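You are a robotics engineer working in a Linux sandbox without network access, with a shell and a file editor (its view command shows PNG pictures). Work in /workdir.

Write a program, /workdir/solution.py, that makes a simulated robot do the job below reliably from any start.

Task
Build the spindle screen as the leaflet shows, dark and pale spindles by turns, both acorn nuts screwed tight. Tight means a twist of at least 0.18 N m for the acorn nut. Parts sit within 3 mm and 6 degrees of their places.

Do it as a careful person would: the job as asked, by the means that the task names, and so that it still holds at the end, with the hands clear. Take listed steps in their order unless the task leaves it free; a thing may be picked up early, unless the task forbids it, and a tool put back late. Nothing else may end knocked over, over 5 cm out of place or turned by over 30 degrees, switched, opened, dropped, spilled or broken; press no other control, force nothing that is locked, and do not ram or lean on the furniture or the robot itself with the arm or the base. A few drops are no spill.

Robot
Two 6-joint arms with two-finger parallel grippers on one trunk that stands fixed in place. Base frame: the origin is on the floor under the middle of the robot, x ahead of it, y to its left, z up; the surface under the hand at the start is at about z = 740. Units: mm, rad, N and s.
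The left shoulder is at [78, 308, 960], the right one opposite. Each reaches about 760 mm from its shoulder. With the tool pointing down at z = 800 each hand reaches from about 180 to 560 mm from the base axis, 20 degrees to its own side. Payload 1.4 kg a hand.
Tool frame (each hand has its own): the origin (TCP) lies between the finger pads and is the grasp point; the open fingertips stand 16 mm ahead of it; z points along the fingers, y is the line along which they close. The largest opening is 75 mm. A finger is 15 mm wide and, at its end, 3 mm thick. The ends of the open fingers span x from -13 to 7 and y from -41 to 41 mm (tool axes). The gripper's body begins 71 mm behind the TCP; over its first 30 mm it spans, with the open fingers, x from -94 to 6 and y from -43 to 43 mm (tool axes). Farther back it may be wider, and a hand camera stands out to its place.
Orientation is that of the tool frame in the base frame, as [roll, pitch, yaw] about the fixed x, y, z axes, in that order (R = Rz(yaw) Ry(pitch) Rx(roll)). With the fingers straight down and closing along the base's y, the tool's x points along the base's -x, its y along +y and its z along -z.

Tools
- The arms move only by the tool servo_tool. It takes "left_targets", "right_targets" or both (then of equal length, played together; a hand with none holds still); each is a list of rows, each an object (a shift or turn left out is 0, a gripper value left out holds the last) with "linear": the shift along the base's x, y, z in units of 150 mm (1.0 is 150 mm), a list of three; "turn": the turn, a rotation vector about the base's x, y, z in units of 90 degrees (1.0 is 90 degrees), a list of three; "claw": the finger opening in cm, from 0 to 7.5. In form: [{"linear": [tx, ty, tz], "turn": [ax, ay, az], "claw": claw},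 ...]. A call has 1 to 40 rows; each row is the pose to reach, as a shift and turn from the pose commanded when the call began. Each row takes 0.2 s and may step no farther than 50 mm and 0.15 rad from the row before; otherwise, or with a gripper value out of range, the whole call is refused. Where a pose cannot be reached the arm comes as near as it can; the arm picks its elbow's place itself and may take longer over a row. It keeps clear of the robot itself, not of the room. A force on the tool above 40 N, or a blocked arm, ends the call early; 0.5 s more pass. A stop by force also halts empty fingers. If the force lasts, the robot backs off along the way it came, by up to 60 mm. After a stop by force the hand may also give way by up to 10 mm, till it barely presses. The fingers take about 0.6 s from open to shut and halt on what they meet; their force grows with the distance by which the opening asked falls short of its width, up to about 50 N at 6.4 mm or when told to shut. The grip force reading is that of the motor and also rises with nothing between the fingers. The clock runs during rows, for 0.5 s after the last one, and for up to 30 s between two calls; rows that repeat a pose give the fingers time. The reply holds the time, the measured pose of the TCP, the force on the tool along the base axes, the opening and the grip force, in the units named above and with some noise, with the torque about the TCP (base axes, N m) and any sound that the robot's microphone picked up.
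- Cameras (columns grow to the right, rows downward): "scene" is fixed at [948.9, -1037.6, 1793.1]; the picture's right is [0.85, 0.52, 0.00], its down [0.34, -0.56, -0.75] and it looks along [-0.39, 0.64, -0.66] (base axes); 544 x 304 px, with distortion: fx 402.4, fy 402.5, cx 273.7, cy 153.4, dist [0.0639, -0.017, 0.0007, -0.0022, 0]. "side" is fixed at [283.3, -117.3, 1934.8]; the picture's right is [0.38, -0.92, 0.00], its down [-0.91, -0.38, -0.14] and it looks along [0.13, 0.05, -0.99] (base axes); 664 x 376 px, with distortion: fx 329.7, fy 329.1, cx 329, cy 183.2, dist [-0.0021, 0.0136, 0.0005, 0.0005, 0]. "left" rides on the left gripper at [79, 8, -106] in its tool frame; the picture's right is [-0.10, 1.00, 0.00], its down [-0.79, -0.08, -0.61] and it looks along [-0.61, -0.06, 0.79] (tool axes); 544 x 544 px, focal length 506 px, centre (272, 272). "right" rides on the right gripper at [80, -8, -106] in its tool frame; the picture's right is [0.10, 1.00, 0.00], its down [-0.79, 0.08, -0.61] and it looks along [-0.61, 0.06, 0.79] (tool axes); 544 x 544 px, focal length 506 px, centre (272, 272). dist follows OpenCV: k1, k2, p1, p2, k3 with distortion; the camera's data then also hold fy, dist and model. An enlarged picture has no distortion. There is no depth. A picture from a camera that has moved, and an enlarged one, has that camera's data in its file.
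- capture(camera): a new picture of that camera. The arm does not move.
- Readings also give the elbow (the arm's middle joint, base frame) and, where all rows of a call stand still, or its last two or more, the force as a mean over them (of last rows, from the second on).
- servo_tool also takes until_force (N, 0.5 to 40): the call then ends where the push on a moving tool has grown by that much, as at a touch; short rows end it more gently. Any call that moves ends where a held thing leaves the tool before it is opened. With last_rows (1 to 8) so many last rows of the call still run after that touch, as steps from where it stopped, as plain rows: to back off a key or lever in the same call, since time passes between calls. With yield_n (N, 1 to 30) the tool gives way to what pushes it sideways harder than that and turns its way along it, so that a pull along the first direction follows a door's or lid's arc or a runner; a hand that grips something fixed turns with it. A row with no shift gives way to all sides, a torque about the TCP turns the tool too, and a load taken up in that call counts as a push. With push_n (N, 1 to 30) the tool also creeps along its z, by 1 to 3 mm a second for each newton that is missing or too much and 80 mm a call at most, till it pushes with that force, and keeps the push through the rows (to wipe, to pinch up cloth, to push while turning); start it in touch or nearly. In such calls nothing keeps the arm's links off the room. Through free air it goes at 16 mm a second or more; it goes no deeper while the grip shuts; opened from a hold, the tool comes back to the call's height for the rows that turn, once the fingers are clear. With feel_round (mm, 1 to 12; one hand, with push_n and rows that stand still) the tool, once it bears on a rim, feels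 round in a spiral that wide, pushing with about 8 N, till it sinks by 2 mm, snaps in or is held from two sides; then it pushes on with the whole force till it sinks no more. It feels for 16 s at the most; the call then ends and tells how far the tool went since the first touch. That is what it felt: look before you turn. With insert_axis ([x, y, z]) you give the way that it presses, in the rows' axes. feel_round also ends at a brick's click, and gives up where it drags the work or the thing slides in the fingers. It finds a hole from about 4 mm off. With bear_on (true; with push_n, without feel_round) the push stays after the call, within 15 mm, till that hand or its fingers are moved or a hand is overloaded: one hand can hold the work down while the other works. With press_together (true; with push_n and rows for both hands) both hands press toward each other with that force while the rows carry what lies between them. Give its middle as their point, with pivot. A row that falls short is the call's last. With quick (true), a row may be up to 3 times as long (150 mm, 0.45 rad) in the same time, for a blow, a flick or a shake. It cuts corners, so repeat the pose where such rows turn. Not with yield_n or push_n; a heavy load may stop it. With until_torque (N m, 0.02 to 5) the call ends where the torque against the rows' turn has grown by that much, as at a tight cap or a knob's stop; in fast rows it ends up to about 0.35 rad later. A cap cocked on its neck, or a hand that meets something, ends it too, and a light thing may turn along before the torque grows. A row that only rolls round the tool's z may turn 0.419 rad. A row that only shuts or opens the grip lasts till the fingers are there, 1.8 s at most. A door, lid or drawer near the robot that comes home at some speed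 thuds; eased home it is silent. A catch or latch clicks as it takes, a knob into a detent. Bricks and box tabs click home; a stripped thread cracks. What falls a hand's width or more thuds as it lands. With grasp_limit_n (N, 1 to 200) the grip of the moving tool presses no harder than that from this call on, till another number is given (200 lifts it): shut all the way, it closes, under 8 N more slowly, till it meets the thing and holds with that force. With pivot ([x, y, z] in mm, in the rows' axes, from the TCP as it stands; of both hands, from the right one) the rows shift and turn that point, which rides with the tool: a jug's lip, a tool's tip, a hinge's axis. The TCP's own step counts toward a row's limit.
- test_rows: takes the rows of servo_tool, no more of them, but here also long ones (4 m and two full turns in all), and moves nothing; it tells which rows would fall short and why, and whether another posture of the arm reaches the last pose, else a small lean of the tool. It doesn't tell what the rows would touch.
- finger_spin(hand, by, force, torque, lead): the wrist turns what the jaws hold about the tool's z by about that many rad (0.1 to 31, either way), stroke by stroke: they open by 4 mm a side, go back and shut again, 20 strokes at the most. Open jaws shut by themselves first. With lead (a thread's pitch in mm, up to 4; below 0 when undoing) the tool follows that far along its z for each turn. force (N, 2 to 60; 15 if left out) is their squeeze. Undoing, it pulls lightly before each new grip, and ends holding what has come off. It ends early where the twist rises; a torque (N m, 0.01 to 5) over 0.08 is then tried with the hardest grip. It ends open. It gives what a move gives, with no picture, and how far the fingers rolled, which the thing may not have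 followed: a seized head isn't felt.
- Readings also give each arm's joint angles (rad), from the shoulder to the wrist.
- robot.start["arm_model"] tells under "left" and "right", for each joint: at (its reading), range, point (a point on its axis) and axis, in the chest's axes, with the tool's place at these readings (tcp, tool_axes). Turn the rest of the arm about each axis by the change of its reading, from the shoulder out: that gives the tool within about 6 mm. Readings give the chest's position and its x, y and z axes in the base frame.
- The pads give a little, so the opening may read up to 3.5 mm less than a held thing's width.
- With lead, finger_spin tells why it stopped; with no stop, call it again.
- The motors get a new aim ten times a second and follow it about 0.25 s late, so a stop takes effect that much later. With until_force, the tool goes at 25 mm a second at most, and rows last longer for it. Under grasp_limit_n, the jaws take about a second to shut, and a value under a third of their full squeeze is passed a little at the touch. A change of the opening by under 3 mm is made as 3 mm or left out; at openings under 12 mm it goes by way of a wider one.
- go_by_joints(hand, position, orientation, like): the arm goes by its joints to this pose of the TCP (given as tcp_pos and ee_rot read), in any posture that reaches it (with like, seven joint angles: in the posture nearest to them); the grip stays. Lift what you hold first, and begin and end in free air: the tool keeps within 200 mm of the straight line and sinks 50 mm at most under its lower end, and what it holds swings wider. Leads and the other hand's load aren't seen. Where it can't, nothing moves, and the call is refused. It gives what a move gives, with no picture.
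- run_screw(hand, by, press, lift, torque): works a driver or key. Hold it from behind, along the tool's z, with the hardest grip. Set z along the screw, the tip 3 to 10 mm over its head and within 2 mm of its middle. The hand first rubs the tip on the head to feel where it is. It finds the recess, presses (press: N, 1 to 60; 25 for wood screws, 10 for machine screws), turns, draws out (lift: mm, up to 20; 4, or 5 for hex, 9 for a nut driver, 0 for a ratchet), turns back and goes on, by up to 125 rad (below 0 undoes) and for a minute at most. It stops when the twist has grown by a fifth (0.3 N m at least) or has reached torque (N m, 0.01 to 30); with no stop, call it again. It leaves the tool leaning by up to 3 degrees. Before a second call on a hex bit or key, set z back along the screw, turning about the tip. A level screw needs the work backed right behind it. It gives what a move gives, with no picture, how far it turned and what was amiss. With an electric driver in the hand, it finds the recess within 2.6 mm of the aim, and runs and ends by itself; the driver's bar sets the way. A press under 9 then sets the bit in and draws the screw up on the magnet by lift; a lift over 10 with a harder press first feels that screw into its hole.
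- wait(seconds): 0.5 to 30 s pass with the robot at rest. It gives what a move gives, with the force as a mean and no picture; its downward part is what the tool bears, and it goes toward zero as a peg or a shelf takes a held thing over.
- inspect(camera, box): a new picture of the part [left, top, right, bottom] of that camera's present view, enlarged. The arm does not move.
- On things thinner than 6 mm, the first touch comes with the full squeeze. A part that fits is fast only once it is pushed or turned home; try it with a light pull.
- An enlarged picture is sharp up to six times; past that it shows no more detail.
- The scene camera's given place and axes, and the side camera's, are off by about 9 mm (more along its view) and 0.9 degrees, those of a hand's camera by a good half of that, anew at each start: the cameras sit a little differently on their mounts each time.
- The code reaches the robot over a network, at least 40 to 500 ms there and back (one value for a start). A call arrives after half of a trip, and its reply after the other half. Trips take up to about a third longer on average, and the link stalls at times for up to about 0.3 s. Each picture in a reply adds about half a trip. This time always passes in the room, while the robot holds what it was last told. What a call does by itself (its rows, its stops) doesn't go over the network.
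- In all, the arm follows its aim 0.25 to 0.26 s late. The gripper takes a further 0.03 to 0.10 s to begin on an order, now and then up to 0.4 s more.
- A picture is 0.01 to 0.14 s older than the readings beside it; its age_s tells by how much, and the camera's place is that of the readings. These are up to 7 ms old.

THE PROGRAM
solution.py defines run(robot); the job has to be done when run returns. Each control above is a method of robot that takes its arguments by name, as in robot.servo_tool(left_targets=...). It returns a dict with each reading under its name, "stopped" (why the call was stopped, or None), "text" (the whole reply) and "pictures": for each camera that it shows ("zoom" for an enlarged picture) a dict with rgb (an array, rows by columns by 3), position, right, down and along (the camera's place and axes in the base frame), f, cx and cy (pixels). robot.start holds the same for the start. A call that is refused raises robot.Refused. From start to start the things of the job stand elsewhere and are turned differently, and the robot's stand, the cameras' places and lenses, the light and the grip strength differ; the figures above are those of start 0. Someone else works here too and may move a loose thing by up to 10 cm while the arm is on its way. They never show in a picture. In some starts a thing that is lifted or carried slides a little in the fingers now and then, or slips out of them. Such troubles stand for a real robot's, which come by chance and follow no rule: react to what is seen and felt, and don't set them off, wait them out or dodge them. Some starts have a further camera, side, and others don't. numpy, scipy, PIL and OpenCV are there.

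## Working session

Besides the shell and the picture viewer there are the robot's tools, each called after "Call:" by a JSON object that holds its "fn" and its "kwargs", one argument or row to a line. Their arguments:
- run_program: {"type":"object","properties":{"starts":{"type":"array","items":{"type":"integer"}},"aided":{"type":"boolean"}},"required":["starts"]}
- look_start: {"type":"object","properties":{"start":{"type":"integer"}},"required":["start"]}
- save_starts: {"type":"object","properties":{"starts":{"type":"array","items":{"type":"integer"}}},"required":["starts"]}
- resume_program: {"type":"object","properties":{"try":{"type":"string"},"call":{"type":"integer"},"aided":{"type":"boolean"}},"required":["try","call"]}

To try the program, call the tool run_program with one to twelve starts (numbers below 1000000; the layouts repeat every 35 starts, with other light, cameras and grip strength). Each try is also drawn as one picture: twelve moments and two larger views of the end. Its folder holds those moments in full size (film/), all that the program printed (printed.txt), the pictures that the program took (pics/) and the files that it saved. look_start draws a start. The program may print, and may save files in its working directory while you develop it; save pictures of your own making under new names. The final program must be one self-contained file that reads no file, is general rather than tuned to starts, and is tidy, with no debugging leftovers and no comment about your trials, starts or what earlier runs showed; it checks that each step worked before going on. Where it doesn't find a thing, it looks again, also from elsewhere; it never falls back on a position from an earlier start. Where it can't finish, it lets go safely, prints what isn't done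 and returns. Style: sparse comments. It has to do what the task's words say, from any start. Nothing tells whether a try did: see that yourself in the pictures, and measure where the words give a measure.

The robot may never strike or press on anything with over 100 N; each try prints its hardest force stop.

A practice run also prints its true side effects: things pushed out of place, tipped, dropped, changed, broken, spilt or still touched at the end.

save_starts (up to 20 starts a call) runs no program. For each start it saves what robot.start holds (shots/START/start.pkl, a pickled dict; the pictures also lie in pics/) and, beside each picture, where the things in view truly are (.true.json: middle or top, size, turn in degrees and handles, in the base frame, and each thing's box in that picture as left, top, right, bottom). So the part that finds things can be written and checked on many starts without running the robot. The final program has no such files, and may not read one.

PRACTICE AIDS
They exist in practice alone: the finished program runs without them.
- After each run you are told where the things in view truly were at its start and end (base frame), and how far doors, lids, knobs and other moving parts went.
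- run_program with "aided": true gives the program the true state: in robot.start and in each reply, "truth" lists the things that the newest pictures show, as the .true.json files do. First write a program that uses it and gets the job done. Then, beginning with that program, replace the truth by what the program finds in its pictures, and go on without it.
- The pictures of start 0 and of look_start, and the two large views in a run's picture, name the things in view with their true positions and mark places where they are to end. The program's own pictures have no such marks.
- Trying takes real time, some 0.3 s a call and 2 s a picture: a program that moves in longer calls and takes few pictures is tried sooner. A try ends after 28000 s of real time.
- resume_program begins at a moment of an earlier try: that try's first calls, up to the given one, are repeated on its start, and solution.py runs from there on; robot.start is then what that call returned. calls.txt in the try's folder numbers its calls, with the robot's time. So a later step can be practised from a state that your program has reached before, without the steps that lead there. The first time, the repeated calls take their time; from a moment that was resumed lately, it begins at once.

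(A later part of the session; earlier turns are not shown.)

```bash
cd /workdir; ls; ls runs; wc -l dev/src/*.py; df -h . | tail -1
```

```text
dev
pics
runs
shots
solution.py
start0
tools_mont.py
003_start4
004_start4
005_start12
005_start3
005_start4
006_start12
006_start19
006_start3
006_start9
007_start11
008_start11
009_start11
010_start12
011_start12
011_start15
011_start27
011_start3
011_start6
011_start9
012_start26
012_start6
013_start33
014_start103
014_start33
014_start68
015_start11
015_start26
016_start11
017_start17
017_start41
017_start6
  386 dev/src/1_base.py
  171 dev/src/2_arm.py
  293 dev/src/3_vision.py
  131 dev/src/4_world.py
  224 dev/src/5_motion.py
  240 dev/src/6_job.py
 1445 total
/dev/vda        252G  5.7G   76G   7% /
```

```bash
cd /workdir; cat dev/src/1_base.py dev/src/2_arm.py
```

```text
"""Builds the spindle screen.

One Kalman filter holds the poses of the parts and the errors of arms and cameras. Pictures
correct it by fitting the parts' outlines; every move is planned and checked against it.
"""
import itertools

import cv2
import numpy as np
from numpy.linalg import inv, norm
from scipy.spatial import ConvexHull, cKDTree
from scipy.spatial.transform import Rotation

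TABLE = 740.0
UP = np.array([0.0, 0.0, 1.0])
DEG = np.pi / 180

# Sizes of the kit, in mm. Each part's frame lies under its middle, with x along its length.
HOLES = 42.0 * np.arange(-3, 4)
ROD_X, ROD_TOP = 168.0, 207.0
PLINTH_TOP, RAIL_HEIGHT = 34.0, 22.0
PIN, SPINDLE_LENGTH = 10.0, 78.0
SLOTS = [(x, -27.5) for x in (-75, -25, 25, 75)] + [(x, 27.5) for x in (-50, 0, 50)]
SPINDLE_END = [(2.4, 0), (4, 3), (4, 10), (7.5, 10), (7.5, 14), (5, 17.5)]
SPINDLE_HALF = {
    "dark": SPINDLE_END + [(5.6, 23), (7.5, 27), (5.1, 29.6), (9.1, 34), (9.8, 39)],
    "pale": SPINDLE_END + [(8, 21), (9, 26), (7.7, 30.8), (4.8, 35), (8, 37), (8, 39)],
}
ROD_PROFILE = [(5, PLINTH_TOP), (5, 191), (4, 193), (4, 205.5), (3, ROD_TOP)]
NUT_PROFILE = [(10.5, 0), (12.4, 2), (13.1, 5), (13.5, 14), (10.6, 24.5), (5, 30), (0.3, 35.6)]


class Trouble(Exception):
    """A step that could not be done."""


# ---------------------------------------------------------------- geometry

def unit(v):
    return v / (norm(v, axis=-1, keepdims=True) + 1e-12)


def rot(vector):
    return cv2.Rodrigues(np.array(vector, float))[0]


def rotvec(R):
    return Rotation.from_matrix(R).as_rotvec()


def pose(p=(0, 0, 0), R=np.eye(3)):
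    T = np.eye(4)
    T[:3, :3], T[:3, 3] = R, p
    return T


def flat(x, y, yaw, z=TABLE):
    return pose((x, y, z), rot(yaw * UP))


def raised(T, height):
    return pose(height * UP) @ T


def apply(T, X):
    return np.asarray(X, float) @ T[..., :3, :3].swapaxes(-1, -2) + (T[:3, 3] if T.ndim == 2 else T[:, None, :3, 3])


def difference(A, B):
    """The shift and the turn that take pose A to pose B."""
    return np.r_[B[:3, 3] - A[:3, 3], rotvec(B[:3, :3] @ A[:3, :3].T)]


def shifted(T, change):
    return pose(T[:3, 3] + change[:3], rot(change[3:]) @ T[:3, :3])


def way(A, B):
    change = difference(A, B)
    return max(norm(change[:3]), 200 * norm(change[3:]))


def line(A, B, step=20.0):
    change, count = difference(A, B), int(way(A, B) / step) + 1
    return [shifted(A, change * (k + 1) / count) for k in range(count)]


def backed(T, distance):
    return T @ pose((0, 0, -distance))


def wrap(angle, period=2 * np.pi):
    return (angle + period / 2) % period - period / 2


def yaw_of(T):
    return np.arctan2(T[1, 0], T[0, 0])


def tilt_of(T):
    return np.arccos(np.clip(T[2, 2], -1, 1))


def tool_pose(p, heading, lean):
    """Fingers down and the camera looking along heading; lean swings the fingers that way."""
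    return pose(p, rot(heading * UP) @ rot((0, -lean, 0)) @ np.diag([-1.0, 1.0, -1.0]))


def corners(lo, hi):
    return np.array(list(itertools.product(*zip(lo, hi))), float)


# A shape gives its outline from an eye as points, directions and outward normals, tells which
# points it hides, how far points are from it, and stands in for itself as a cloud of balls.

class Hull:
    def __init__(self, points, lines=()):
        self.points, self.lines = np.array(points, float), lines
        planes = ConvexHull(self.points).equations
        self.planes = planes[np.unique(planes.round(4), axis=0, return_index=True)[1]]

    def outline(self, eye, step):
        found = []
        for a, b, first, last, count in self.lines:
            a, b = self.points[a], self.points[b]
            X = a + np.linspace(first, last, count)[:, None] * (b - a)
            D = np.tile(unit(b - a), (count, 1))
            N = unit(np.cross(D, X - eye))
            found.append((X, D, N * np.sign(N @ (a - self.points.mean(0)))[:, None]))
        return found

    def heights(self, X):
        return X @ self.planes[:, :3].T + self.planes[:, 3]

    def distance(self, X):
        return self.heights(X).max(-1)

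    def hides(self, X, eye, skin=0.05):
        a, b = self.heights(X) + skin, self.heights(eye) + skin
        t = a / np.where(np.abs(a - b) < 1e-9, 1e-9, a - b)
        enter, leave = np.where(a > 0, t, 0).max(1), np.where(b > 0, t, 1).min(1)
        return (enter < leave) & ~((a > 0) & (b > 0)).any(1)


class Box(Hull):
    def __init__(self, lo, hi, bevel=0.0):
        super().__init__(corners(lo, hi))
        self.lo, self.hi, self.bevel = np.array(lo, float), np.array(hi, float), bevel

    def outline(self, eye, step):
        lo, hi, found = self.lo + self.bevel, self.hi - self.bevel, []
        for a, sb, sc in itertools.product(range(3), (-1, 1), (-1, 1)):
            b, c = (a + 1) % 3, (a + 2) % 3
            p = np.zeros(3)
            p[b], p[c] = (hi if sb > 0 else lo)[b], (hi if sc > 0 else lo)[c]
            faces = int(sb * (eye[b] - p[b]) > 0) + int(sc * (eye[c] - p[c]) > 0)
            if faces == 1 or (faces == 2 and not self.bevel):
                t = np.arange(lo[a] + step / 2, hi[a], step)
                D = np.tile(np.eye(3)[a], (len(t), 1))
                X = p + t[:, None] * D
                N = unit(np.cross(D, X - eye))
                N *= np.sign(N[:, b] * sb + N[:, c] * sc + 1e-9)[:, None]
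                found.append((X + self.bevel * N, D, N))
        return found

    def hides(self, X, eye):
        return super().hides(X, eye, 0.3 * self.bevel + 0.05)

    def balls(self):
        x, y = (np.linspace(a, b, int((b - a) / 14) + 2) for a, b in zip(self.lo[:2], self.hi[:2]))
        return np.array([(a, b, self.hi[2], 0) for a in x for b in y])


class Rim:
    def __init__(self, at, radius):
        self.at, self.radius = np.array(at, float), radius

    def outline(self, eye, step):
        if eye[2] - self.at[2] < 0.2 * norm(eye - self.at) or step > 2.5 * self.radius:
            return []
        a = np.arange(16) * np.pi / 8
        N = np.c_[np.cos(a), np.sin(a), 0 * a]
        return [(self.at + self.radius * N, np.cross(UP, N), N)]


class Lathe:
    def __init__(self, profile, at=(0, 0, 0)):
        self.r, self.z = np.array(profile, float).T
        self.at = np.array(at, float)
        self.levels = np.unique(np.r_[np.arange(self.z[0], self.z[-1]), self.z])
        self.radii = np.maximum(*(np.interp(self.levels + d, self.z, self.r) for d in (-1e-3, 1e-3)))
        self.points = self.at + np.array([(r * np.cos(a), r * np.sin(a), z)
                                          for r, z in profile for a in np.arange(8) * np.pi / 4])

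    def outline(self, eye, step):
        e = eye - self.at
        r, z = np.r_[0, self.r, 0], np.r_[self.z[0], self.z, self.z[-1]]
        dr, dz = np.diff(r), np.diff(z)
        length = np.hypot(dr, dz) + 1e-9
        nr, nz = dz / length, -dr / length
        # Each cone face is in view within this angle of the eye's bearing.
        cosine = (nr * r[:-1] - nz * (e[2] - z[:-1])) / (np.maximum(nr, 1e-6) * (np.hypot(*e[:2]) + 1e-9))
        span = np.arccos(np.clip(cosine, -1, 1))
        rows = []
        for k in range(len(dr)):
            if abs(cosine[k]) < 1 and length[k] > 0.8:
                n = int(np.ceil(length[k] / (step if length[k] > 30 else 0.5 * step)))
                rows += [(r[k] + t * dr[k], z[k] + t * dz[k], span[k], nr[k], nz[k], 0)
                         for t in (np.arange(n) + 0.5) / n]
            if k and dr[k - 1] * dz[k] > dz[k - 1] * dr[k]:
                n = int(abs(span[k] - span[k - 1]) * r[k] / (0.5 * step) + 0.5)
                rows += [(r[k], z[k], span[k - 1] + t * (span[k] - span[k - 1]), nr[k] + nr[k - 1], nz[k] + nz[k - 1], 1)
                         for t in (np.arange(n) + 0.5) / max(n, 1)]
        if not rows:
            return []
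        r, z, span, nr, nz, ring = np.tile(rows, (2, 1)).T
        bearing = np.arctan2(e[1], e[0]) + span * np.repeat([1, -1], len(rows))
        c, s = np.cos(bearing), np.sin(bearing)
        X = np.c_[r * c, r * s, z] + self.at
        D = np.where(ring[:, None] > 0, np.c_[-s, c, 0 * c], np.c_[-nz * c, -nz * s, nr])
        N = unit(np.cross(D, X - eye))
        N *= np.sign((N * np.c_[nr * c, nr * s, nz]).sum(1))[:, None]
        beside = X + 0.5 * N
        free = ~self.hides(beside + 100 * unit(beside - eye), eye)
        return [(X[free], D[free], N[free])]

    def distance(self, X):
        X = X - self.at
        beyond = np.maximum(self.z[0] - X[..., 2], X[..., 2] - self.z[-1])
        return np.maximum(np.hypot(X[..., 0], X[..., 1]) - np.interp(X[..., 2], self.levels, self.radii), beyond)

    def hides(self, X, eye):
        P, d = X - self.at, eye - X
        t = np.clip(-(P[:, :2] * d[:, :2]).sum(1) / ((d[:, :2] ** 2).sum(1) + 1e-9), 0, 1)
        nearest = P + t[:, None] * d
        gap = np.hypot(nearest[:, 0], nearest[:, 1])
        hidden = gap < np.interp(nearest[:, 2], self.levels, self.radii, 0, 0)
        k = np.flatnonzero((gap < self.r.max()) & ~hidden)
        P, d = P[k], d[k]
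        t = (self.levels - P[:, 2:]) / np.where(np.abs(d[:, 2:]) < 1e-6, 1e-6, d[:, 2:])
        inside = np.hypot(P[:, :1] + t * d[:, :1], P[:, 1:2] + t * d[:, 1:2]) < self.radii
        hidden[k] = (inside & (t > 0) & (t < 1)).any(1)
        return hidden

    def balls(self):
        z = np.arange(self.z[-1] - 3, self.z[0], -6.0)
        return np.c_[self.at + np.outer(z, UP), np.interp(z, self.levels, self.radii)]


# ---------------------------------------------------------------- what is known, and how well

class Belief:
    """Joint Gaussian over small errors of all frames."""

    def __init__(self):
        self.frames, self.P = [], np.zeros((0, 0))

    def add(self, frame, count):
        self.frames.append(frame)
        self.P = np.pad(self.P, (0, count))
        return np.arange(len(self.P) - count, len(self.P))

    def nudge(self, delta):
        for frame in self.frames:
            if delta[frame.slots].any():
                frame.nudge(delta[frame.slots])

    def posterior(self, information):
        P = np.linalg.solve(np.eye(len(self.P)) + self.P @ information, self.P)
        return (P + P.T) / 2

    def save(self):
        return self.P.copy(), [dict(vars(frame)) for frame in self.frames]

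    def restore(self, saved):
        self.P = saved[0].copy()
        for frame, values in zip(self.frames, saved[1]):
            vars(frame).update(values)


def spread(across, up, tilt, turn):
    """Standard deviations of a pose, from mm and degrees."""
    return np.array([across, across, up, tilt * DEG, tilt * DEG, turn * DEG])


class Frame:
    def __init__(self, belief, parent, T, sd):
        self.belief, self.slots = belief, belief.add(self, len(sd))
        self.place(parent, T, sd)

    def place(self, parent, T, sd):
        self.parent, self.T = parent, T
        self.belief.P[self.slots], self.belief.P[:, self.slots] = 0, 0
        self.loosen(sd)

    def attach(self, parent):
        """Hands the frame to a new parent as it stands, with what is known of it."""
        A = self.twists() - (0 if parent is None else parent.twists())
        self.parent, self.T = parent, self.world() if parent is None else inv(parent.world()) @ self.world()
        J = np.eye(len(self.belief.P))
        J[self.slots] = np.linalg.solve(self.own_twists(), A)
        self.belief.P = J @ self.belief.P @ J.T

    def loosen(self, sd):
        self.belief.P[self.slots, self.slots] += np.square(sd)

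    def nudge(self, delta):
        self.T = self.T @ pose(delta[:3], rot(delta[3:]))

    def world(self):
        return self.T if self.parent is None else self.parent.world() @ self.T

    def own_twists(self):
        W = self.world()
        axes = W[:3, :3].T
        return np.block([[axes, 0 * axes], [np.cross(W[:3, 3], axes), axes]]).T

    def twists(self):
        """How each error moves this frame: a point X goes by v + w x X, with (v, w) a column."""
        A = np.zeros((6, len(self.belief.P))) if self.parent is None else self.parent.twists()
        A[:, self.slots] = self.own_twists()
        return A

    def doubt(self, other, point):
        """Largest standard deviation of one of this frame's points, relative to another frame."""
        A = self.twists() - other.twists()
        A = A[:3] + np.cross(A[3:].T, apply(self.world(), point)).T
        return np.sqrt(np.linalg.eigvalsh(A @ self.belief.P @ A.T)[-1])


class Body(Frame):
    def __init__(self, belief, name, solids, rims=(), patches=()):
        super().__init__(belief, None, pose(), np.zeros(6))
        self.name, self.solids, self.rims, self.patches = name, solids, list(rims), patches
        self.known = False
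        self.points = np.vstack([solid.points for solid in solids])
        self.balls = np.vstack([solid.balls() for solid in solids if not type(solid) is Hull] or [np.zeros((0, 4))])

    def put(self, parent, T, sd):
        self.place(parent, T, sd)
        self.known = True

    def present(self):
        return self.known and (not isinstance(self.parent, Body) or self.parent.present())

    def at(self, *point):
        return apply(self.world(), point or (0, 0, 0))

    def cloud(self, T=None):
        return np.c_[apply(self.world() if T is None else T, self.balls[:, :3]), self.balls[:, 3]]


def make_plinth(belief):
    solids = [Box((-200, -50, 0), (200, 50, 20), 4), Box((-190, -26, 20), (190, 26, PLINTH_TOP))]
    rods = [Lathe(ROD_PROFILE, (x, 0, 0)) for x in (-ROD_X, ROD_X)]
    return Body(belief, "plinth", solids + rods, [Rim((x, 0, PLINTH_TOP), 4.2) for x in HOLES],
                [("red", np.vstack([solid.points for solid in solids]))])


def make_rail(belief, inlaid):
    length, width = (190, 17) if inlaid else (185, 13)
    bar = Box((-length, -width, 0), (length, width, RAIL_HEIGHT))
    rims = [Rim((x, 0, RAIL_HEIGHT), 5.9 if inlaid else 5.7) for x in (-ROD_X, ROD_X)]
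    if inlaid:
        inlay = corners((-145, -10, RAIL_HEIGHT), (145, 10, RAIL_HEIGHT))
        return Body(belief, "inlaid rail", [bar], rims, [("red", bar.points), ("bright", inlay)])
    rims += [Rim((x, 0, RAIL_HEIGHT), 4.5) for x in HOLES]
    return Body(belief, "pierced rail", [bar], rims, [("red", bar.points)])


def make_rack(belief, shade):
    block = Box((-98, -50, 0), (98, 50, 20))
    return Body(belief, shade + " rack", [block], [], [("yellow", block.points)])


def make_spindle(belief, shade):
    half = SPINDLE_HALF[shade]
    profile = half + [(r, SPINDLE_LENGTH - z) for r, z in half[-2::-1]]
    return Body(belief, shade + " spindle", [Lathe(profile)])


def make_nut(belief):
    acorn = Lathe(NUT_PROFILE)
    return Body(belief, "nut", [acorn], [], [("yellow", acorn.points)])


# ---------------------------------------------------------------- arms

# From each joint to the next, the joints' axes and their ranges.
LINKS = np.array([(0, 0, 0), (20, 0, 0), (0, 0, 264), (-60, 0, 245), (0, 0, 74), (0, 0, 0), (44, 0, 166.4)])
AXES = np.eye(3)[[2, 1, 1, 1, 0, 2]]
LOWEST = np.array([-2.5, -1.53, 0.03, -1.536, -1.53, -2.06])
HIGHEST = np.array([2.5, 2.05, 3.04, 1.536, 1.53, 2.06])

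# One finger, with y counted from its pad, and the edges of it that the hand's camera sees.
FINGER = np.array([(6.19, 0, 16), (6.65, 2.74, 16.94), (6.64, 7.65, -11.1), (6.6, 24.59, -51.69),
                   (-17.03, 0, 2.18), (-4.4, 0, 16), (-57.28, 2.75, -42.03), (6.19, 0, -58), (-70, 0, -58),
                   (-70, 25, -58), (6.6, 25, -58), (-4.4, 2.74, 16.5)])
FINGER_EDGES = [(1, 2, 0.15, 0.85, 8), (2, 3, 0.1, 0.7, 12), (0, 1, 0.3, 0.7, 2), (5, 4, 0.3, 0.8, 3), (4, 6, 0.1, 0.9, 12)]
PALM = Box((-94, -46, -101), (7, 46, -57))
HAND_BALLS = np.array([(-44, 0, z, 33) for z in (-115, -140, -166)] + [(x, 0, -116, 12) for x in range(0, 71, 14)])


class Joints(Frame):
    """The arm's chain; its errors are offsets of the joints and their give under gravity."""

    def __init__(self, belief, base):
        super().__init__(belief, base, pose(), DEG * np.array([0.3, 0.5, 0.7, 3, 0.7, 1.5, 0.04, 0.08, 0.2, 0.25]))
        self.errors = DEG * np.array([0, 0, 0, 0, 0, 0, 0.04, 0.1, 0.4, 0.5])
        self.q, self.load = np.zeros(6), 0.0

    @staticmethod
    def chain(q):
        """The six joints' frames and the tool's, along the first axis."""
        turns = Rotation.from_rotvec((q[..., None] * AXES).reshape(-1, 3)).as_matrix()
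        frames = np.tile(np.eye(4), q.shape[:-1] + (7, 1, 1))
        frames[..., :3, 3], frames[..., :6, :3, :3] = LINKS, turns.reshape(q.shape + (3, 3))
        return np.array(list(itertools.accumulate(np.moveaxis(frames, -3, 0), np.matmul)))

    @staticmethod
    def solve(T):
        """Joint angles for tool poses, how many mm of stretch are to spare, and balls round the links."""
        R = T[..., :3, :3]
        wrist = T[..., :3, 3] - R @ LINKS[6]
        swing = np.arctan2(wrist[..., 1], wrist[..., 0])
        c, s = np.cos(swing)[..., None], np.sin(swing)[..., None]
        radial, across = c * R[..., 0, :] + s * R[..., 1, :], c * R[..., 1, :] - s * R[..., 0, :]
        pitch = np.arctan2(radial[..., 2], R[..., 2, 2]) % (2 * np.pi)
        r = np.hypot(wrist[..., 0], wrist[..., 1]) - LINKS[1, 0] - LINKS[4, 2] * np.sin(pitch)
        z = wrist[..., 2] - LINKS[4, 2] * np.cos(pitch)
        upper, fore = LINKS[2, 2], norm(LINKS[3])
        bend = np.arccos(np.clip((r * r + z * z - upper ** 2 - fore ** 2) / (2 * upper * fore), -1, 1))
        shoulder = np.arctan2(r, z) - np.arctan2(fore * np.sin(bend), upper + fore * np.cos(bend))
        elbow = bend - np.arctan2(LINKS[3, 0], LINKS[3, 2])
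        q = np.stack([swing, shoulder, elbow, pitch - shoulder - elbow, -np.arcsin(np.clip(across[..., 2], -1, 1)),
                      np.arctan2(across[..., 0], across[..., 1])], -1)
        top = upper * np.stack([np.sin(shoulder), np.cos(shoulder)])
        end = np.stack([r, z])
        motor = end + LINKS[4, 2] * np.stack([np.sin(pitch), np.cos(pitch)]) - 62 * np.stack([np.cos(pitch), -np.sin(pitch)])
        spots = [t * top for t in (0.2, 0.4, 0.6, 0.8)] + [top + t * (end - top) for t in np.linspace(0, 1, 7)] + [motor]
        out, up = np.moveaxis(np.array(spots), 0, -1)
        out = out + LINKS[1, 0]
        return q, upper + fore - np.hypot(r, z), np.stack([out * c, out * s, up, np.full_like(up, 40)], -1)

    def error_map(self, q):
        F = self.chain(q)
        p = F[:, :3, 3]
        weights = [(1, (p[1] + p[2]) / 2, 12), (2, (p[2] + p[3]) / 2, 12), (3, p[4], 4),
                   (5, apply(F[6], (-45, 0, -100)), 10), (5, p[6], self.load)]
        M = np.eye(6, 10)
        for j in range(1, 5):
            moment = sum(np.cross(at - p[j], -newtons * UP) for link, at, newtons in weights if link >= j)
            M[j, 5 + j] = moment @ F[j, :3, :3] @ AXES[j] / 1000
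        return M

    def nudge(self, delta):
        self.errors = self.errors + delta
        self.T = self.chain(self.q + self.map @ self.errors)[6]

    def follow(self, q):
        self.q, self.map = q, self.error_map(q)
        self.nudge(0)

    def own_twists(self):
        F = self.parent.world() @ self.chain(self.q + self.map @ self.errors)[:6]
        axes = np.einsum("jab,jb->ja", F[:, :3, :3], AXES)
        return np.c_[np.cross(F[:, :3, 3], axes), axes].T @ self.map


class Arm(Frame):
    """The true tool frame. Its own error is what the chain's model misses; that fades as it moves."""

    WANDER = spread(0.5, 0.5, 0.12, 0.15)

    def __init__(self, belief, name, start):
        self.name, self.side = name, 1 if name == "left" else -1
        points = np.array(start["arm_model"][name]["point"]) + start["chest position"]
        self.foot = pose((points[0, 0], points[0, 1], points[1, 2]))
        self.base = Frame(belief, None, self.foot, [15, 4, 6, 0.2 * DEG, 0.8 * DEG, 0.2 * DEG])
        self.joints = Joints(belief, self.base)
        super().__init__(belief, self.joints, pose(), self.WANDER)
        self.reading, self.opening, self.held = None, None, None
        self.note(start)
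        self.command, self.lag = self.reading, np.zeros(6)
        self.mount = inv(self.reading) @ camera_pose(start["pictures"][name])
        self.camera = Frame(belief, self, self.mount, spread(4, 4, 0.5, 0.5))
        self.balls = np.vstack([HAND_BALLS, np.r_[apply(self.mount, (0, 0, -14)), 18]])

    def note(self, reply):
        opening = reply[self.name + "_opening"]
        if opening != self.opening:
            self.opening, self.fingers = opening, fingers_at(opening)
        self.force = np.array(reply[self.name + "_wrist_force"])
        self.read(pose(reply[self.name + "_tcp_pos"], Rotation.from_euler("xyz", reply[self.name + "_ee_rot"]).as_matrix()))

    def read(self, T):
        if self.reading is not None:
            keep = np.exp(-way(self.reading, T) / 25)
            self.T = pose(keep * self.T[:3, 3], rot(keep * rotvec(self.T[:3, :3])))
            self.belief.P[self.slots] *= keep
            self.belief.P[:, self.slots] *= keep
            self.loosen(self.WANDER * np.sqrt(1 - keep ** 2))
        self.reading = T
        self.joints.follow(Joints.solve(inv(self.foot) @ T)[0])

    def reading_for(self, T):
        """What the readings say when the tool is truly at T."""
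        q = self.posture(T @ inv(self.T))
        errors = self.joints.error_map(q.reshape(-1, 6).mean(0)) @ self.joints.errors
        return self.foot @ Joints.chain(q - errors)[6]

    def reach(self, T):
        """About how many mm the poses lie inside the arm's reach, and the links' balls there."""
        q, spare, balls = Joints.solve(inv(self.base.T) @ T)
        q = q - self.joints.map @ self.joints.errors
        balls[..., :3] = apply(self.base.T, balls[..., :3])
        return np.minimum(spare - 4, 200 * np.minimum(q - LOWEST, HIGHEST - q).min(-1)), balls

    def posture(self, T):
        return Joints.solve(inv(self.base.T) @ T)[0]

    def sweep(self, a, b):
        """Tool poses along a straight way through joint space."""
        probes = self.base.T @ Joints.chain(np.linspace(a, b, 5))[6]
        count = int(max(map(way, probes, probes[1:])) / 5) + 2
        return list(self.base.T @ Joints.chain(np.linspace(a, b, count)[1:])[6])

    def bearing(self, p):
        return np.arctan2(p[1] - self.foot[1, 3], p[0] - self.foot[0, 3])

    def hand_balls(self, poses):
        return np.dstack([apply(poses, self.balls[:, :3]), np.tile(self.balls[:, 3], (len(poses), 1))])

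    def link_balls(self):
        return np.vstack([self.reach(self.world())[1], self.hand_balls(self.world()[None])[0]])

    def cloud(self):
        ends = np.vstack([PALM.points] + [finger.points for finger in self.fingers])
        return np.vstack([self.link_balls(), np.c_[apply(self.world(), ends), np.full(len(ends), 20)]])


def fingers_at(opening):
    """Each finger as two convex pieces, tip and root."""
    pieces = []
    for side in (1, -1):
        points = (FINGER + (0, opening / 2, 0)) * (1, side, 1)
        knee = np.array([(-29, side * opening / 2, -11.1), (-29, side * (opening / 2 + 7.65), -11.1),
                         (6.19, side * opening / 2, -11.1), points[2]])
        pieces += [Hull(np.vstack([points[[0, 1, 4, 5, 11]], knee])), Hull(np.vstack([points[[3, 6, 7, 8, 9, 10]], knee]))]
    return pieces


def camera_pose(picture):
    u, _, v = np.linalg.svd(np.array([picture["right"], picture["down"], picture["along"]], float).T)
    return pose(picture["position"], u @ v)
```

```bash
cd /workdir; cat dev/src/3_vision.py
```

```text
# ---------------------------------------------------------------- pictures

class View:
    """A picture together with the frame of the camera that took it."""

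    def __init__(self, name, picture, camera):
        self.name, self.camera, self.rgb = name, camera, picture["rgb"]
        self.f, self.centre = picture["f"], np.array([picture["cx"], picture["cy"]])
        self.size = np.array(self.rgb.shape[1::-1])
        self.light = cv2.GaussianBlur((self.rgb.astype(np.float32) / 255) ** 2.2, (0, 0), 0.7)
        self.maps = {}

    def eye(self):
        return self.camera.world()[:3, 3]

    def project(self, X):
        C = apply(inv(self.camera.world()), X)
        depth = np.maximum(C[..., 2], 1e-3)
        return C[..., :2] / depth[..., None] * self.f + self.centre, depth

    def covers(self, X, border=4):
        u, depth = self.project(X)
        return (depth > 20) & (u > border).all(-1) & (u < self.size - border).all(-1)

    def flow(self, X):
        """Pixel motion of points for a twist of their body."""
        u, depth = self.project(X)
        J = np.concatenate([np.tile(self.f * np.eye(2), (len(X), 1, 1)), (self.centre - u)[:, :, None]], 2)
        J = J / depth[:, None, None] @ self.camera.world()[:3, :3].T
        return np.concatenate([J, np.cross(X[:, None], J)], 2)

    def edges(self, u, normal, width):
        """Offset along the normal to the likeliest edge near each pixel, and that edge's strength."""
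        reach = int(2 * width.max() + 1)
        k = np.arange(-reach - 0.5, reach + 0.75, 0.5)
        line = 0
        for aside in (-1.2, 0, 1.2):
            xy = (u - 0.5 + aside * normal[:, ::-1] * (-1, 1))[:, None] + k[:, None] * normal[:, None]
            line = line + cv2.remap(self.light, xy.astype(np.float32), None, cv2.INTER_CUBIC,
                                    borderMode=cv2.BORDER_REPLICATE) / 3
        level = 1.8 * (np.maximum(line, 0).mean((1, 2)) + 0.004) ** 0.55
        G, k = contrast(line[:, 2:] - line[:, :-2]) / level[:, None], k[1:-1]
        peak = np.zeros(G.shape, bool)
        peak[:, 1:-1] = (G[:, 1:-1] >= G[:, 2:]) & (G[:, 1:-1] > G[:, :-2])
        merit = peak * G / (G + 0.02) * np.exp(-0.5 * (k / width[:, None]) ** 2)
        i, j = np.arange(len(u)), np.clip(merit.argmax(1), 1, len(k) - 2)
        a, b, c = G[i, j - 1], G[i, j], G[i, j + 1]
        return k[j] + 0.5 * np.clip(0.5 * (a - c) / (a - 2 * b + c - 1e-9), -1, 1), peak[i, j] * b

    def edge_maps(self, blur):
        """For eight directions, how much each pixel looks like an edge across that direction."""
        if blur not in self.maps:
            image = cv2.GaussianBlur(self.light, (0, 0), 0.8) ** 0.35
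            gx, gy = (cv2.Sobel(image, cv2.CV_32F, a, 1 - a) / 8 for a in (1, 0))
            G = np.array([contrast(float(np.cos(a)) * gx + float(np.sin(a)) * gy) for a in np.arange(8) * np.pi / 8])
            G = G / (G + 0.02)
            self.maps[blur] = np.array([np.pad(cv2.GaussianBlur(g, (0, 0), blur), 1) for g in G - 0.8 * np.roll(G, 4, 0)])
        return self.maps[blur]

    def tints(self, X):
        """Log red/green, log green/blue and brightness where a grid of points shows."""
        image = cv2.GaussianBlur(self.rgb.astype(np.float32), (0, 0), 0.7) + 4
        u = np.clip(self.project(X)[0] - 0.5, -9, 9999).astype(np.float32)
        r, g, b = cv2.split(cv2.remap(image, u, None, cv2.INTER_LINEAR, borderMode=cv2.BORDER_REPLICATE))
        return np.log(r / g), np.log(g / b), g


def contrast(change):
    grey = change.mean(-1)
    return np.sqrt(grey ** 2 + 6 * ((change - grey[..., None]) ** 2).mean(-1))


class Grid:
    """Cells over the table top, as seen from above."""

    CELL = 3.0
    ORIGIN = np.array([90.0, -720.0])
    SHAPE = (270, 480)

    @classmethod
    def points(cls, height):
        xy = np.moveaxis(np.indices(cls.SHAPE), 0, -1) * cls.CELL + cls.ORIGIN
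        return np.dstack([xy, np.full(cls.SHAPE, TABLE + height)])

    @classmethod
    def cells(cls, X):
        return np.round((X[..., :2] - cls.ORIGIN) / cls.CELL).astype(int)

    @staticmethod
    def fill(image, cells, value=1):
        return cv2.fillConvexPoly(image, cv2.convexHull(np.int32(cells[:, ::-1])), value)

    @classmethod
    def grown(cls, mask, mm):
        return cv2.distanceTransform(np.uint8(mask == 0), cv2.DIST_L2, 5) <= mm / cls.CELL


class Vision:
    GOOD = 0.42
    LEVEL = 11.0

    def __init__(self, belief, arms, bodies):
        self.belief, self.arms, self.bodies = belief, arms, bodies
        self.random = np.random.default_rng(0)
        self.table_tint = {}

    def hidden(self, view, X, bodies=()):
        eye, hidden = view.eye(), np.zeros(len(X), bool)
        for frame, solids in [(b, b.solids) for b in bodies] + [(a, a.fingers + [PALM]) for a in self.arms]:
            back = inv(frame.world())
            local, local_eye = apply(back, X), apply(back, eye)
            for solid in solids:
                hidden |= solid.hides(local, local_eye)
        depth = norm(X - eye, axis=1)
        ray = (X - eye) / depth[:, None]
        for arm in self.arms:
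            for ball in arm.link_balls() if view.camera.parent is not arm else ():
                along = ray @ (ball[:3] - eye)
                hidden |= (along > 0) & (along < depth) & (((ball[:3] - eye) ** 2).sum() - along ** 2 < (ball[3] + 8) ** 2)
        return hidden

    def outlines(self, view, bodies, screened=True):
        """For each body in view: points of its outline in its own frame, and their normals in the picture."""
        eye, rows, near = view.eye(), [], []
        for body in self.bodies if screened else bodies:
            W = body.world()
            if not body.present() or not view.covers(apply(W, np.vstack([body.points, body.balls[:, :3]])), -150).any():
                continue
            near.append(body)
            step = np.clip(10 * norm(W[:3, 3] - eye) / view.f, 3, 14)
            for shape in body.solids + body.rims if body in bodies else ():
                for X, D, N in shape.outline(apply(inv(W), eye), step):
                    rows.append(np.c_[X, apply(W, X), D @ W[:3, :3].T, N @ W[:3, :3].T, np.full(len(X), len(near) - 1)])
        rows = np.vstack(rows + [np.zeros((0, 13))])
        rows = rows[view.covers(rows[:, 3:6])]
        if screened and len(rows):
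            X = rows[:, 3:6]
            rows = rows[~self.hidden(view, X + 0.4 * rows[:, 9:12] + 0.5 * unit(eye - X), near)]
        along = view.project(rows[:, 3:6] + 0.1 * rows[:, 6:9])[0] - view.project(rows[:, 3:6])[0]
        normal = unit(along[:, ::-1] * (1, -1))
        return {body: (rows[k, :3], normal[k]) for i, body in enumerate(near) if (k := rows[:, 12] == i).sum() >= 6}

    def align(self, view, outlines, P):
        """Random search over the few ways in which these outlines may be far off, as P has it."""
        X = np.vstack([apply(body.world(), local) for body, (local, _) in outlines.items()])
        normal = np.vstack([n for _, n in outlines.values()])
        owner = np.repeat(np.arange(len(outlines)), [len(n) for _, n in outlines.values()])
        k = self.random.permutation(len(X))[:300]
        A = np.array([body.twists() - view.camera.twists() for body in outlines])
        G = (view.flow(X[k]) @ A[owner[k]]).reshape(2 * len(k), -1)
        variance, modes = np.linalg.eigh(G @ P @ G.T) if len(k) < 60 else self.main_modes(G, P)
        keep = np.flatnonzero(variance > 1.8 ** 2 * len(k))[::-1][:6]
        if not len(keep):
            return np.zeros(len(P)), P
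        modes, size = modes[:, keep], np.sqrt(variance[keep])
        pixels = size / np.sqrt(len(k))
        u = view.project(X[k])[0]
        direction = np.round(np.arctan2(normal[k, 1], normal[k, 0]) / (np.pi / 8)).astype(int) % 8
        z = 1.3 * self.random.normal(size=(int(np.clip(30 * np.prod(pixels / 1.5), 300, 9000)), len(keep)))
        for blur, stride in ((3.0, 3.0), (3.0, 2.0), (1.2, 1.2), (1.2, 0.6), (1.2, 0.0)):
            v = np.clip(u + (z @ (modes * size).T).reshape(len(z), -1, 2) + 1, 0, view.size + 1).astype(int)
            merit = view.edge_maps(blur)[direction, v[..., 1], v[..., 0]].mean(1) - 0.002 * (z * z).sum(1)
            best = z[np.argsort(-merit)[:25]]
            z = np.vstack([best, np.repeat(best, 40, 0) + self.random.normal(size=(1000, len(keep))) * stride / pixels])
        gain = P @ G.T @ modes / size
        return gain @ best[0], P - gain * (1 - (1.5 / pixels) ** 2) @ gain.T

    @staticmethod
    def main_modes(G, P):
        Q, R = np.linalg.qr(G)
        variance, modes = np.linalg.eigh(R @ P @ R.T)
        return variance, Q @ modes

    def fit(self, view, bodies, first_guess=None, screened=True):
        """Fits the bodies' outlines to the picture. Gives each one's match, and the surprise in it."""
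        belief = self.belief
        moved, P = np.zeros(len(belief.P)), belief.P if first_guess is None else first_guess
        outlines = self.outlines(view, bodies, screened)
        standing = [body for body in outlines if not any(body.parent is arm for arm in self.arms)]
        for group in [standing, standing] + [[body] for body in outlines]:
            if any(self.blur(view, body, outlines[body][0], P) > 3 for body in group if body in outlines):
                delta, narrowed = self.align(view, {body: outlines[body] for body in group if body in outlines}, P)
                belief.nudge(delta)
                moved = moved + delta
                P = narrowed + (0.02 * P if group is standing else 0)
                if group is standing:
                    outlines = self.outlines(view, bodies, screened)
        match, surprise = {}, 0.0
        for k, width in enumerate((4, 3, 2.2, 1.6, 1.2, 1, 1)):
            if k in (0, 4):
                outlines = self.outlines(view, bodies, screened)
            information, pull, match = np.zeros(P.shape), np.zeros(len(P)), {}
            for body, (local, normal) in outlines.items():
                X, A = apply(body.world(), local), body.twists() - view.camera.twists()
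                u, depth = view.project(X)
                rough = np.hypot(0.8, 0.12 * view.f / depth)
                offset, strength = view.edges(u, normal, np.hypot(width, 0.5 * rough))
                weight = strength / (strength + 0.02) / (1 + (offset / (0.55 * width)) ** 2) / rough ** 2
                weight *= min(1.0, 80 / len(X)) / width
                H = np.einsum("ni,nij->nj", normal, view.flow(X))
                normal_matrix = H.T @ (weight[:, None] * H)
                information += A.T @ normal_matrix @ A
                pull += A.T @ (H.T @ (weight * offset) + normal_matrix @ A @ moved)
                match[body] = np.mean((np.abs(offset) < rough) * np.clip(strength / 0.015 - 0.4, 0, 1)), len(X)
            P = belief.posterior(information)
            belief.nudge(P @ pull - moved)
            moved = P @ pull
            surprise = moved @ (pull - information @ moved)
        belief.P = P
        return match, surprise

    @staticmethod
    def blur(view, body, local, P):
        H = view.flow(apply(body.world(), local[::4])).reshape(-1, 6)
        A = body.twists() - view.camera.twists()
        return np.sqrt(2 * np.mean((H @ (A @ P @ A.T) * H).sum(1)))

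    def colours(self, view, height):
        """What each cell of the table looks like, as masks."""
        X = Grid.points(height)
        seen = view.covers(X, 1)
        seen[seen] = ~self.hidden(view, X[seen])
        a, b, level = view.tints(X)
        if view.name not in self.table_tint:
            k = seen & (X[..., 0] > 250) & (level > 45)
            counts, *bins = np.histogram2d(a[k], b[k], 70, [(-0.7, 0.7)] * 2)
            i, j = np.unravel_index(cv2.GaussianBlur(counts, (0, 0), 1).argmax(), counts.shape)
            k &= np.hypot(a - bins[0][i] - 0.01, b - bins[1][j] - 0.01) < 0.06
            self.table_tint[view.name] = [np.median(c[k]) for c in (a, b, level)]
        a0, b0, level0 = self.table_tint[view.name]
        a, b = a - a0, b - b0
        table = seen & (np.abs(a + b) < 0.2) & (np.abs(a - b) < 0.2)
        red = seen & (a > 0.36) & (a > 0.2 + 0.42 * b)
        yellow = seen & ~red & (b > 0.42) & (a > 0.15)
        bright = seen & ~(table | red | yellow) & (level > 0.65 * level0)
        return {"table": table, "red": red, "yellow": yellow, "bright": bright}

    def shadow(self, view, X):
        """Where points seem to lie on the level that the search looks at."""
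        eye = view.eye()
        return eye + (X - eye) * ((TABLE + self.LEVEL - eye[2]) / np.minimum(X[:, 2] - eye[2], -20))[:, None]

    def search(self, view, colours, body, top, near=None):
        """Best place of a standing body by colour: its merit, its pose, and how sure that is."""
        X = Grid.points(0)
        allowed = Grid.grown(top, 6) if near is None else norm(X - near[:3, 3], axis=2) < 135
        taken = np.zeros(Grid.SHAPE, np.uint8)
        for other in self.bodies:
            for solid in other.solids if other is not body and other.present() else ():
                Grid.fill(taken, Grid.cells(self.shadow(view, apply(other.world(), solid.points))))
        taken = Grid.grown(taken, 3) & ~colours["table"]
        free = ~taken & Grid.grown(top, 25)
        red, yellow, bright = (np.float32(colours[name] & free) for name in ("red", "yellow", "bright"))
        table, seen = np.float32(colours["table"]), np.float32(sum(colours.values()) > 0)
        likeness = {"red": red - 0.5 * yellow - 0.5 * bright, "yellow": yellow + 0.3 * red - 0.3 * bright,
                    "bright": bright - 0.5 * (red + yellow)}
        layers = [likeness[name] - table - 0.5 * seen * ~free for name, _ in body.patches]
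        layers.append(table - red - yellow + 0.5 * seen * ~free * (1 - table))
        hits = np.argwhere((likeness[body.patches[0][0]] > 0.5) & Grid.grown(allowed, np.abs(body.points).max()))
        if len(hits) < 12:
            return 0.0, pose(), np.zeros(3)
        half = int(np.hypot(*body.points[:, :2].max(0)) / Grid.CELL) + 18
        lo, hi = np.maximum(hits.min(0) - half // 2, 0), hits.max(0) + half // 2
        crop = np.s_[lo[0]:hi[0], lo[1]:hi[1]]
        middle = X[tuple(np.median(hits, 0).astype(int))][:2] if near is None else near[:2, 3]
        round_body = isinstance(body.solids[0], Lathe)
        yaws = np.arange(0, 180, 2.5) * DEG if near is None else yaw_of(near) + np.arange(-45, 46, 2.5) * DEG
        yaws = yaws[:1] if round_body else yaws
        merits = []
        for yaw in yaws:
            stencil = np.zeros((2 * half + 1,) * 2, np.uint8)
            for k, (_, points) in enumerate(body.patches):
                shape = self.shadow(view, apply(flat(*middle, yaw), points))[:, :2] - middle
                Grid.fill(stencil, np.round(shape / Grid.CELL) + half, k + 1)
            core = stencil * ~Grid.grown(stencil == 0, 4)
            parts = [core == k + 1 for k in range(len(body.patches))] + [Grid.grown(stencil, 14) & ~Grid.grown(stencil, 4)]
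            shares = [0.55 / len(body.patches)] * len(body.patches) + [0.45]
            merit = 0
            for layer, part, share in zip(layers, parts, shares):
                fits, shown = (cv2.filter2D(np.float32(image[crop]), -1, np.float32(part / max(part.sum(), 1)),
                                            borderType=cv2.BORDER_CONSTANT) for image in (layer, seen))
                merit = merit + share * fits * (0.7 / np.maximum(shown, 0.35) + 0.3)
            merits.append(merit)
        merits = np.where(allowed[crop], merits, -1)
        k, i, j = np.nonzero(merits >= merits.max() - 0.015)
        close = np.c_[X[crop][i, j, :2], yaws[k]]
        best = close[merits[k, i, j].argmax()]
        T = flat(*best)
        off = np.c_[(close[:, :2] - best[:2]) @ T[:2, :2], wrap(close[:, 2] - best[2], np.pi)]
        off = off[np.hypot(off[:, 0], off[:, 1]) < np.abs(body.points).max()]
        return merits.max(), T, np.hypot(np.sqrt((off ** 2).mean(0)), (4, 4, 1.5 * DEG))
```

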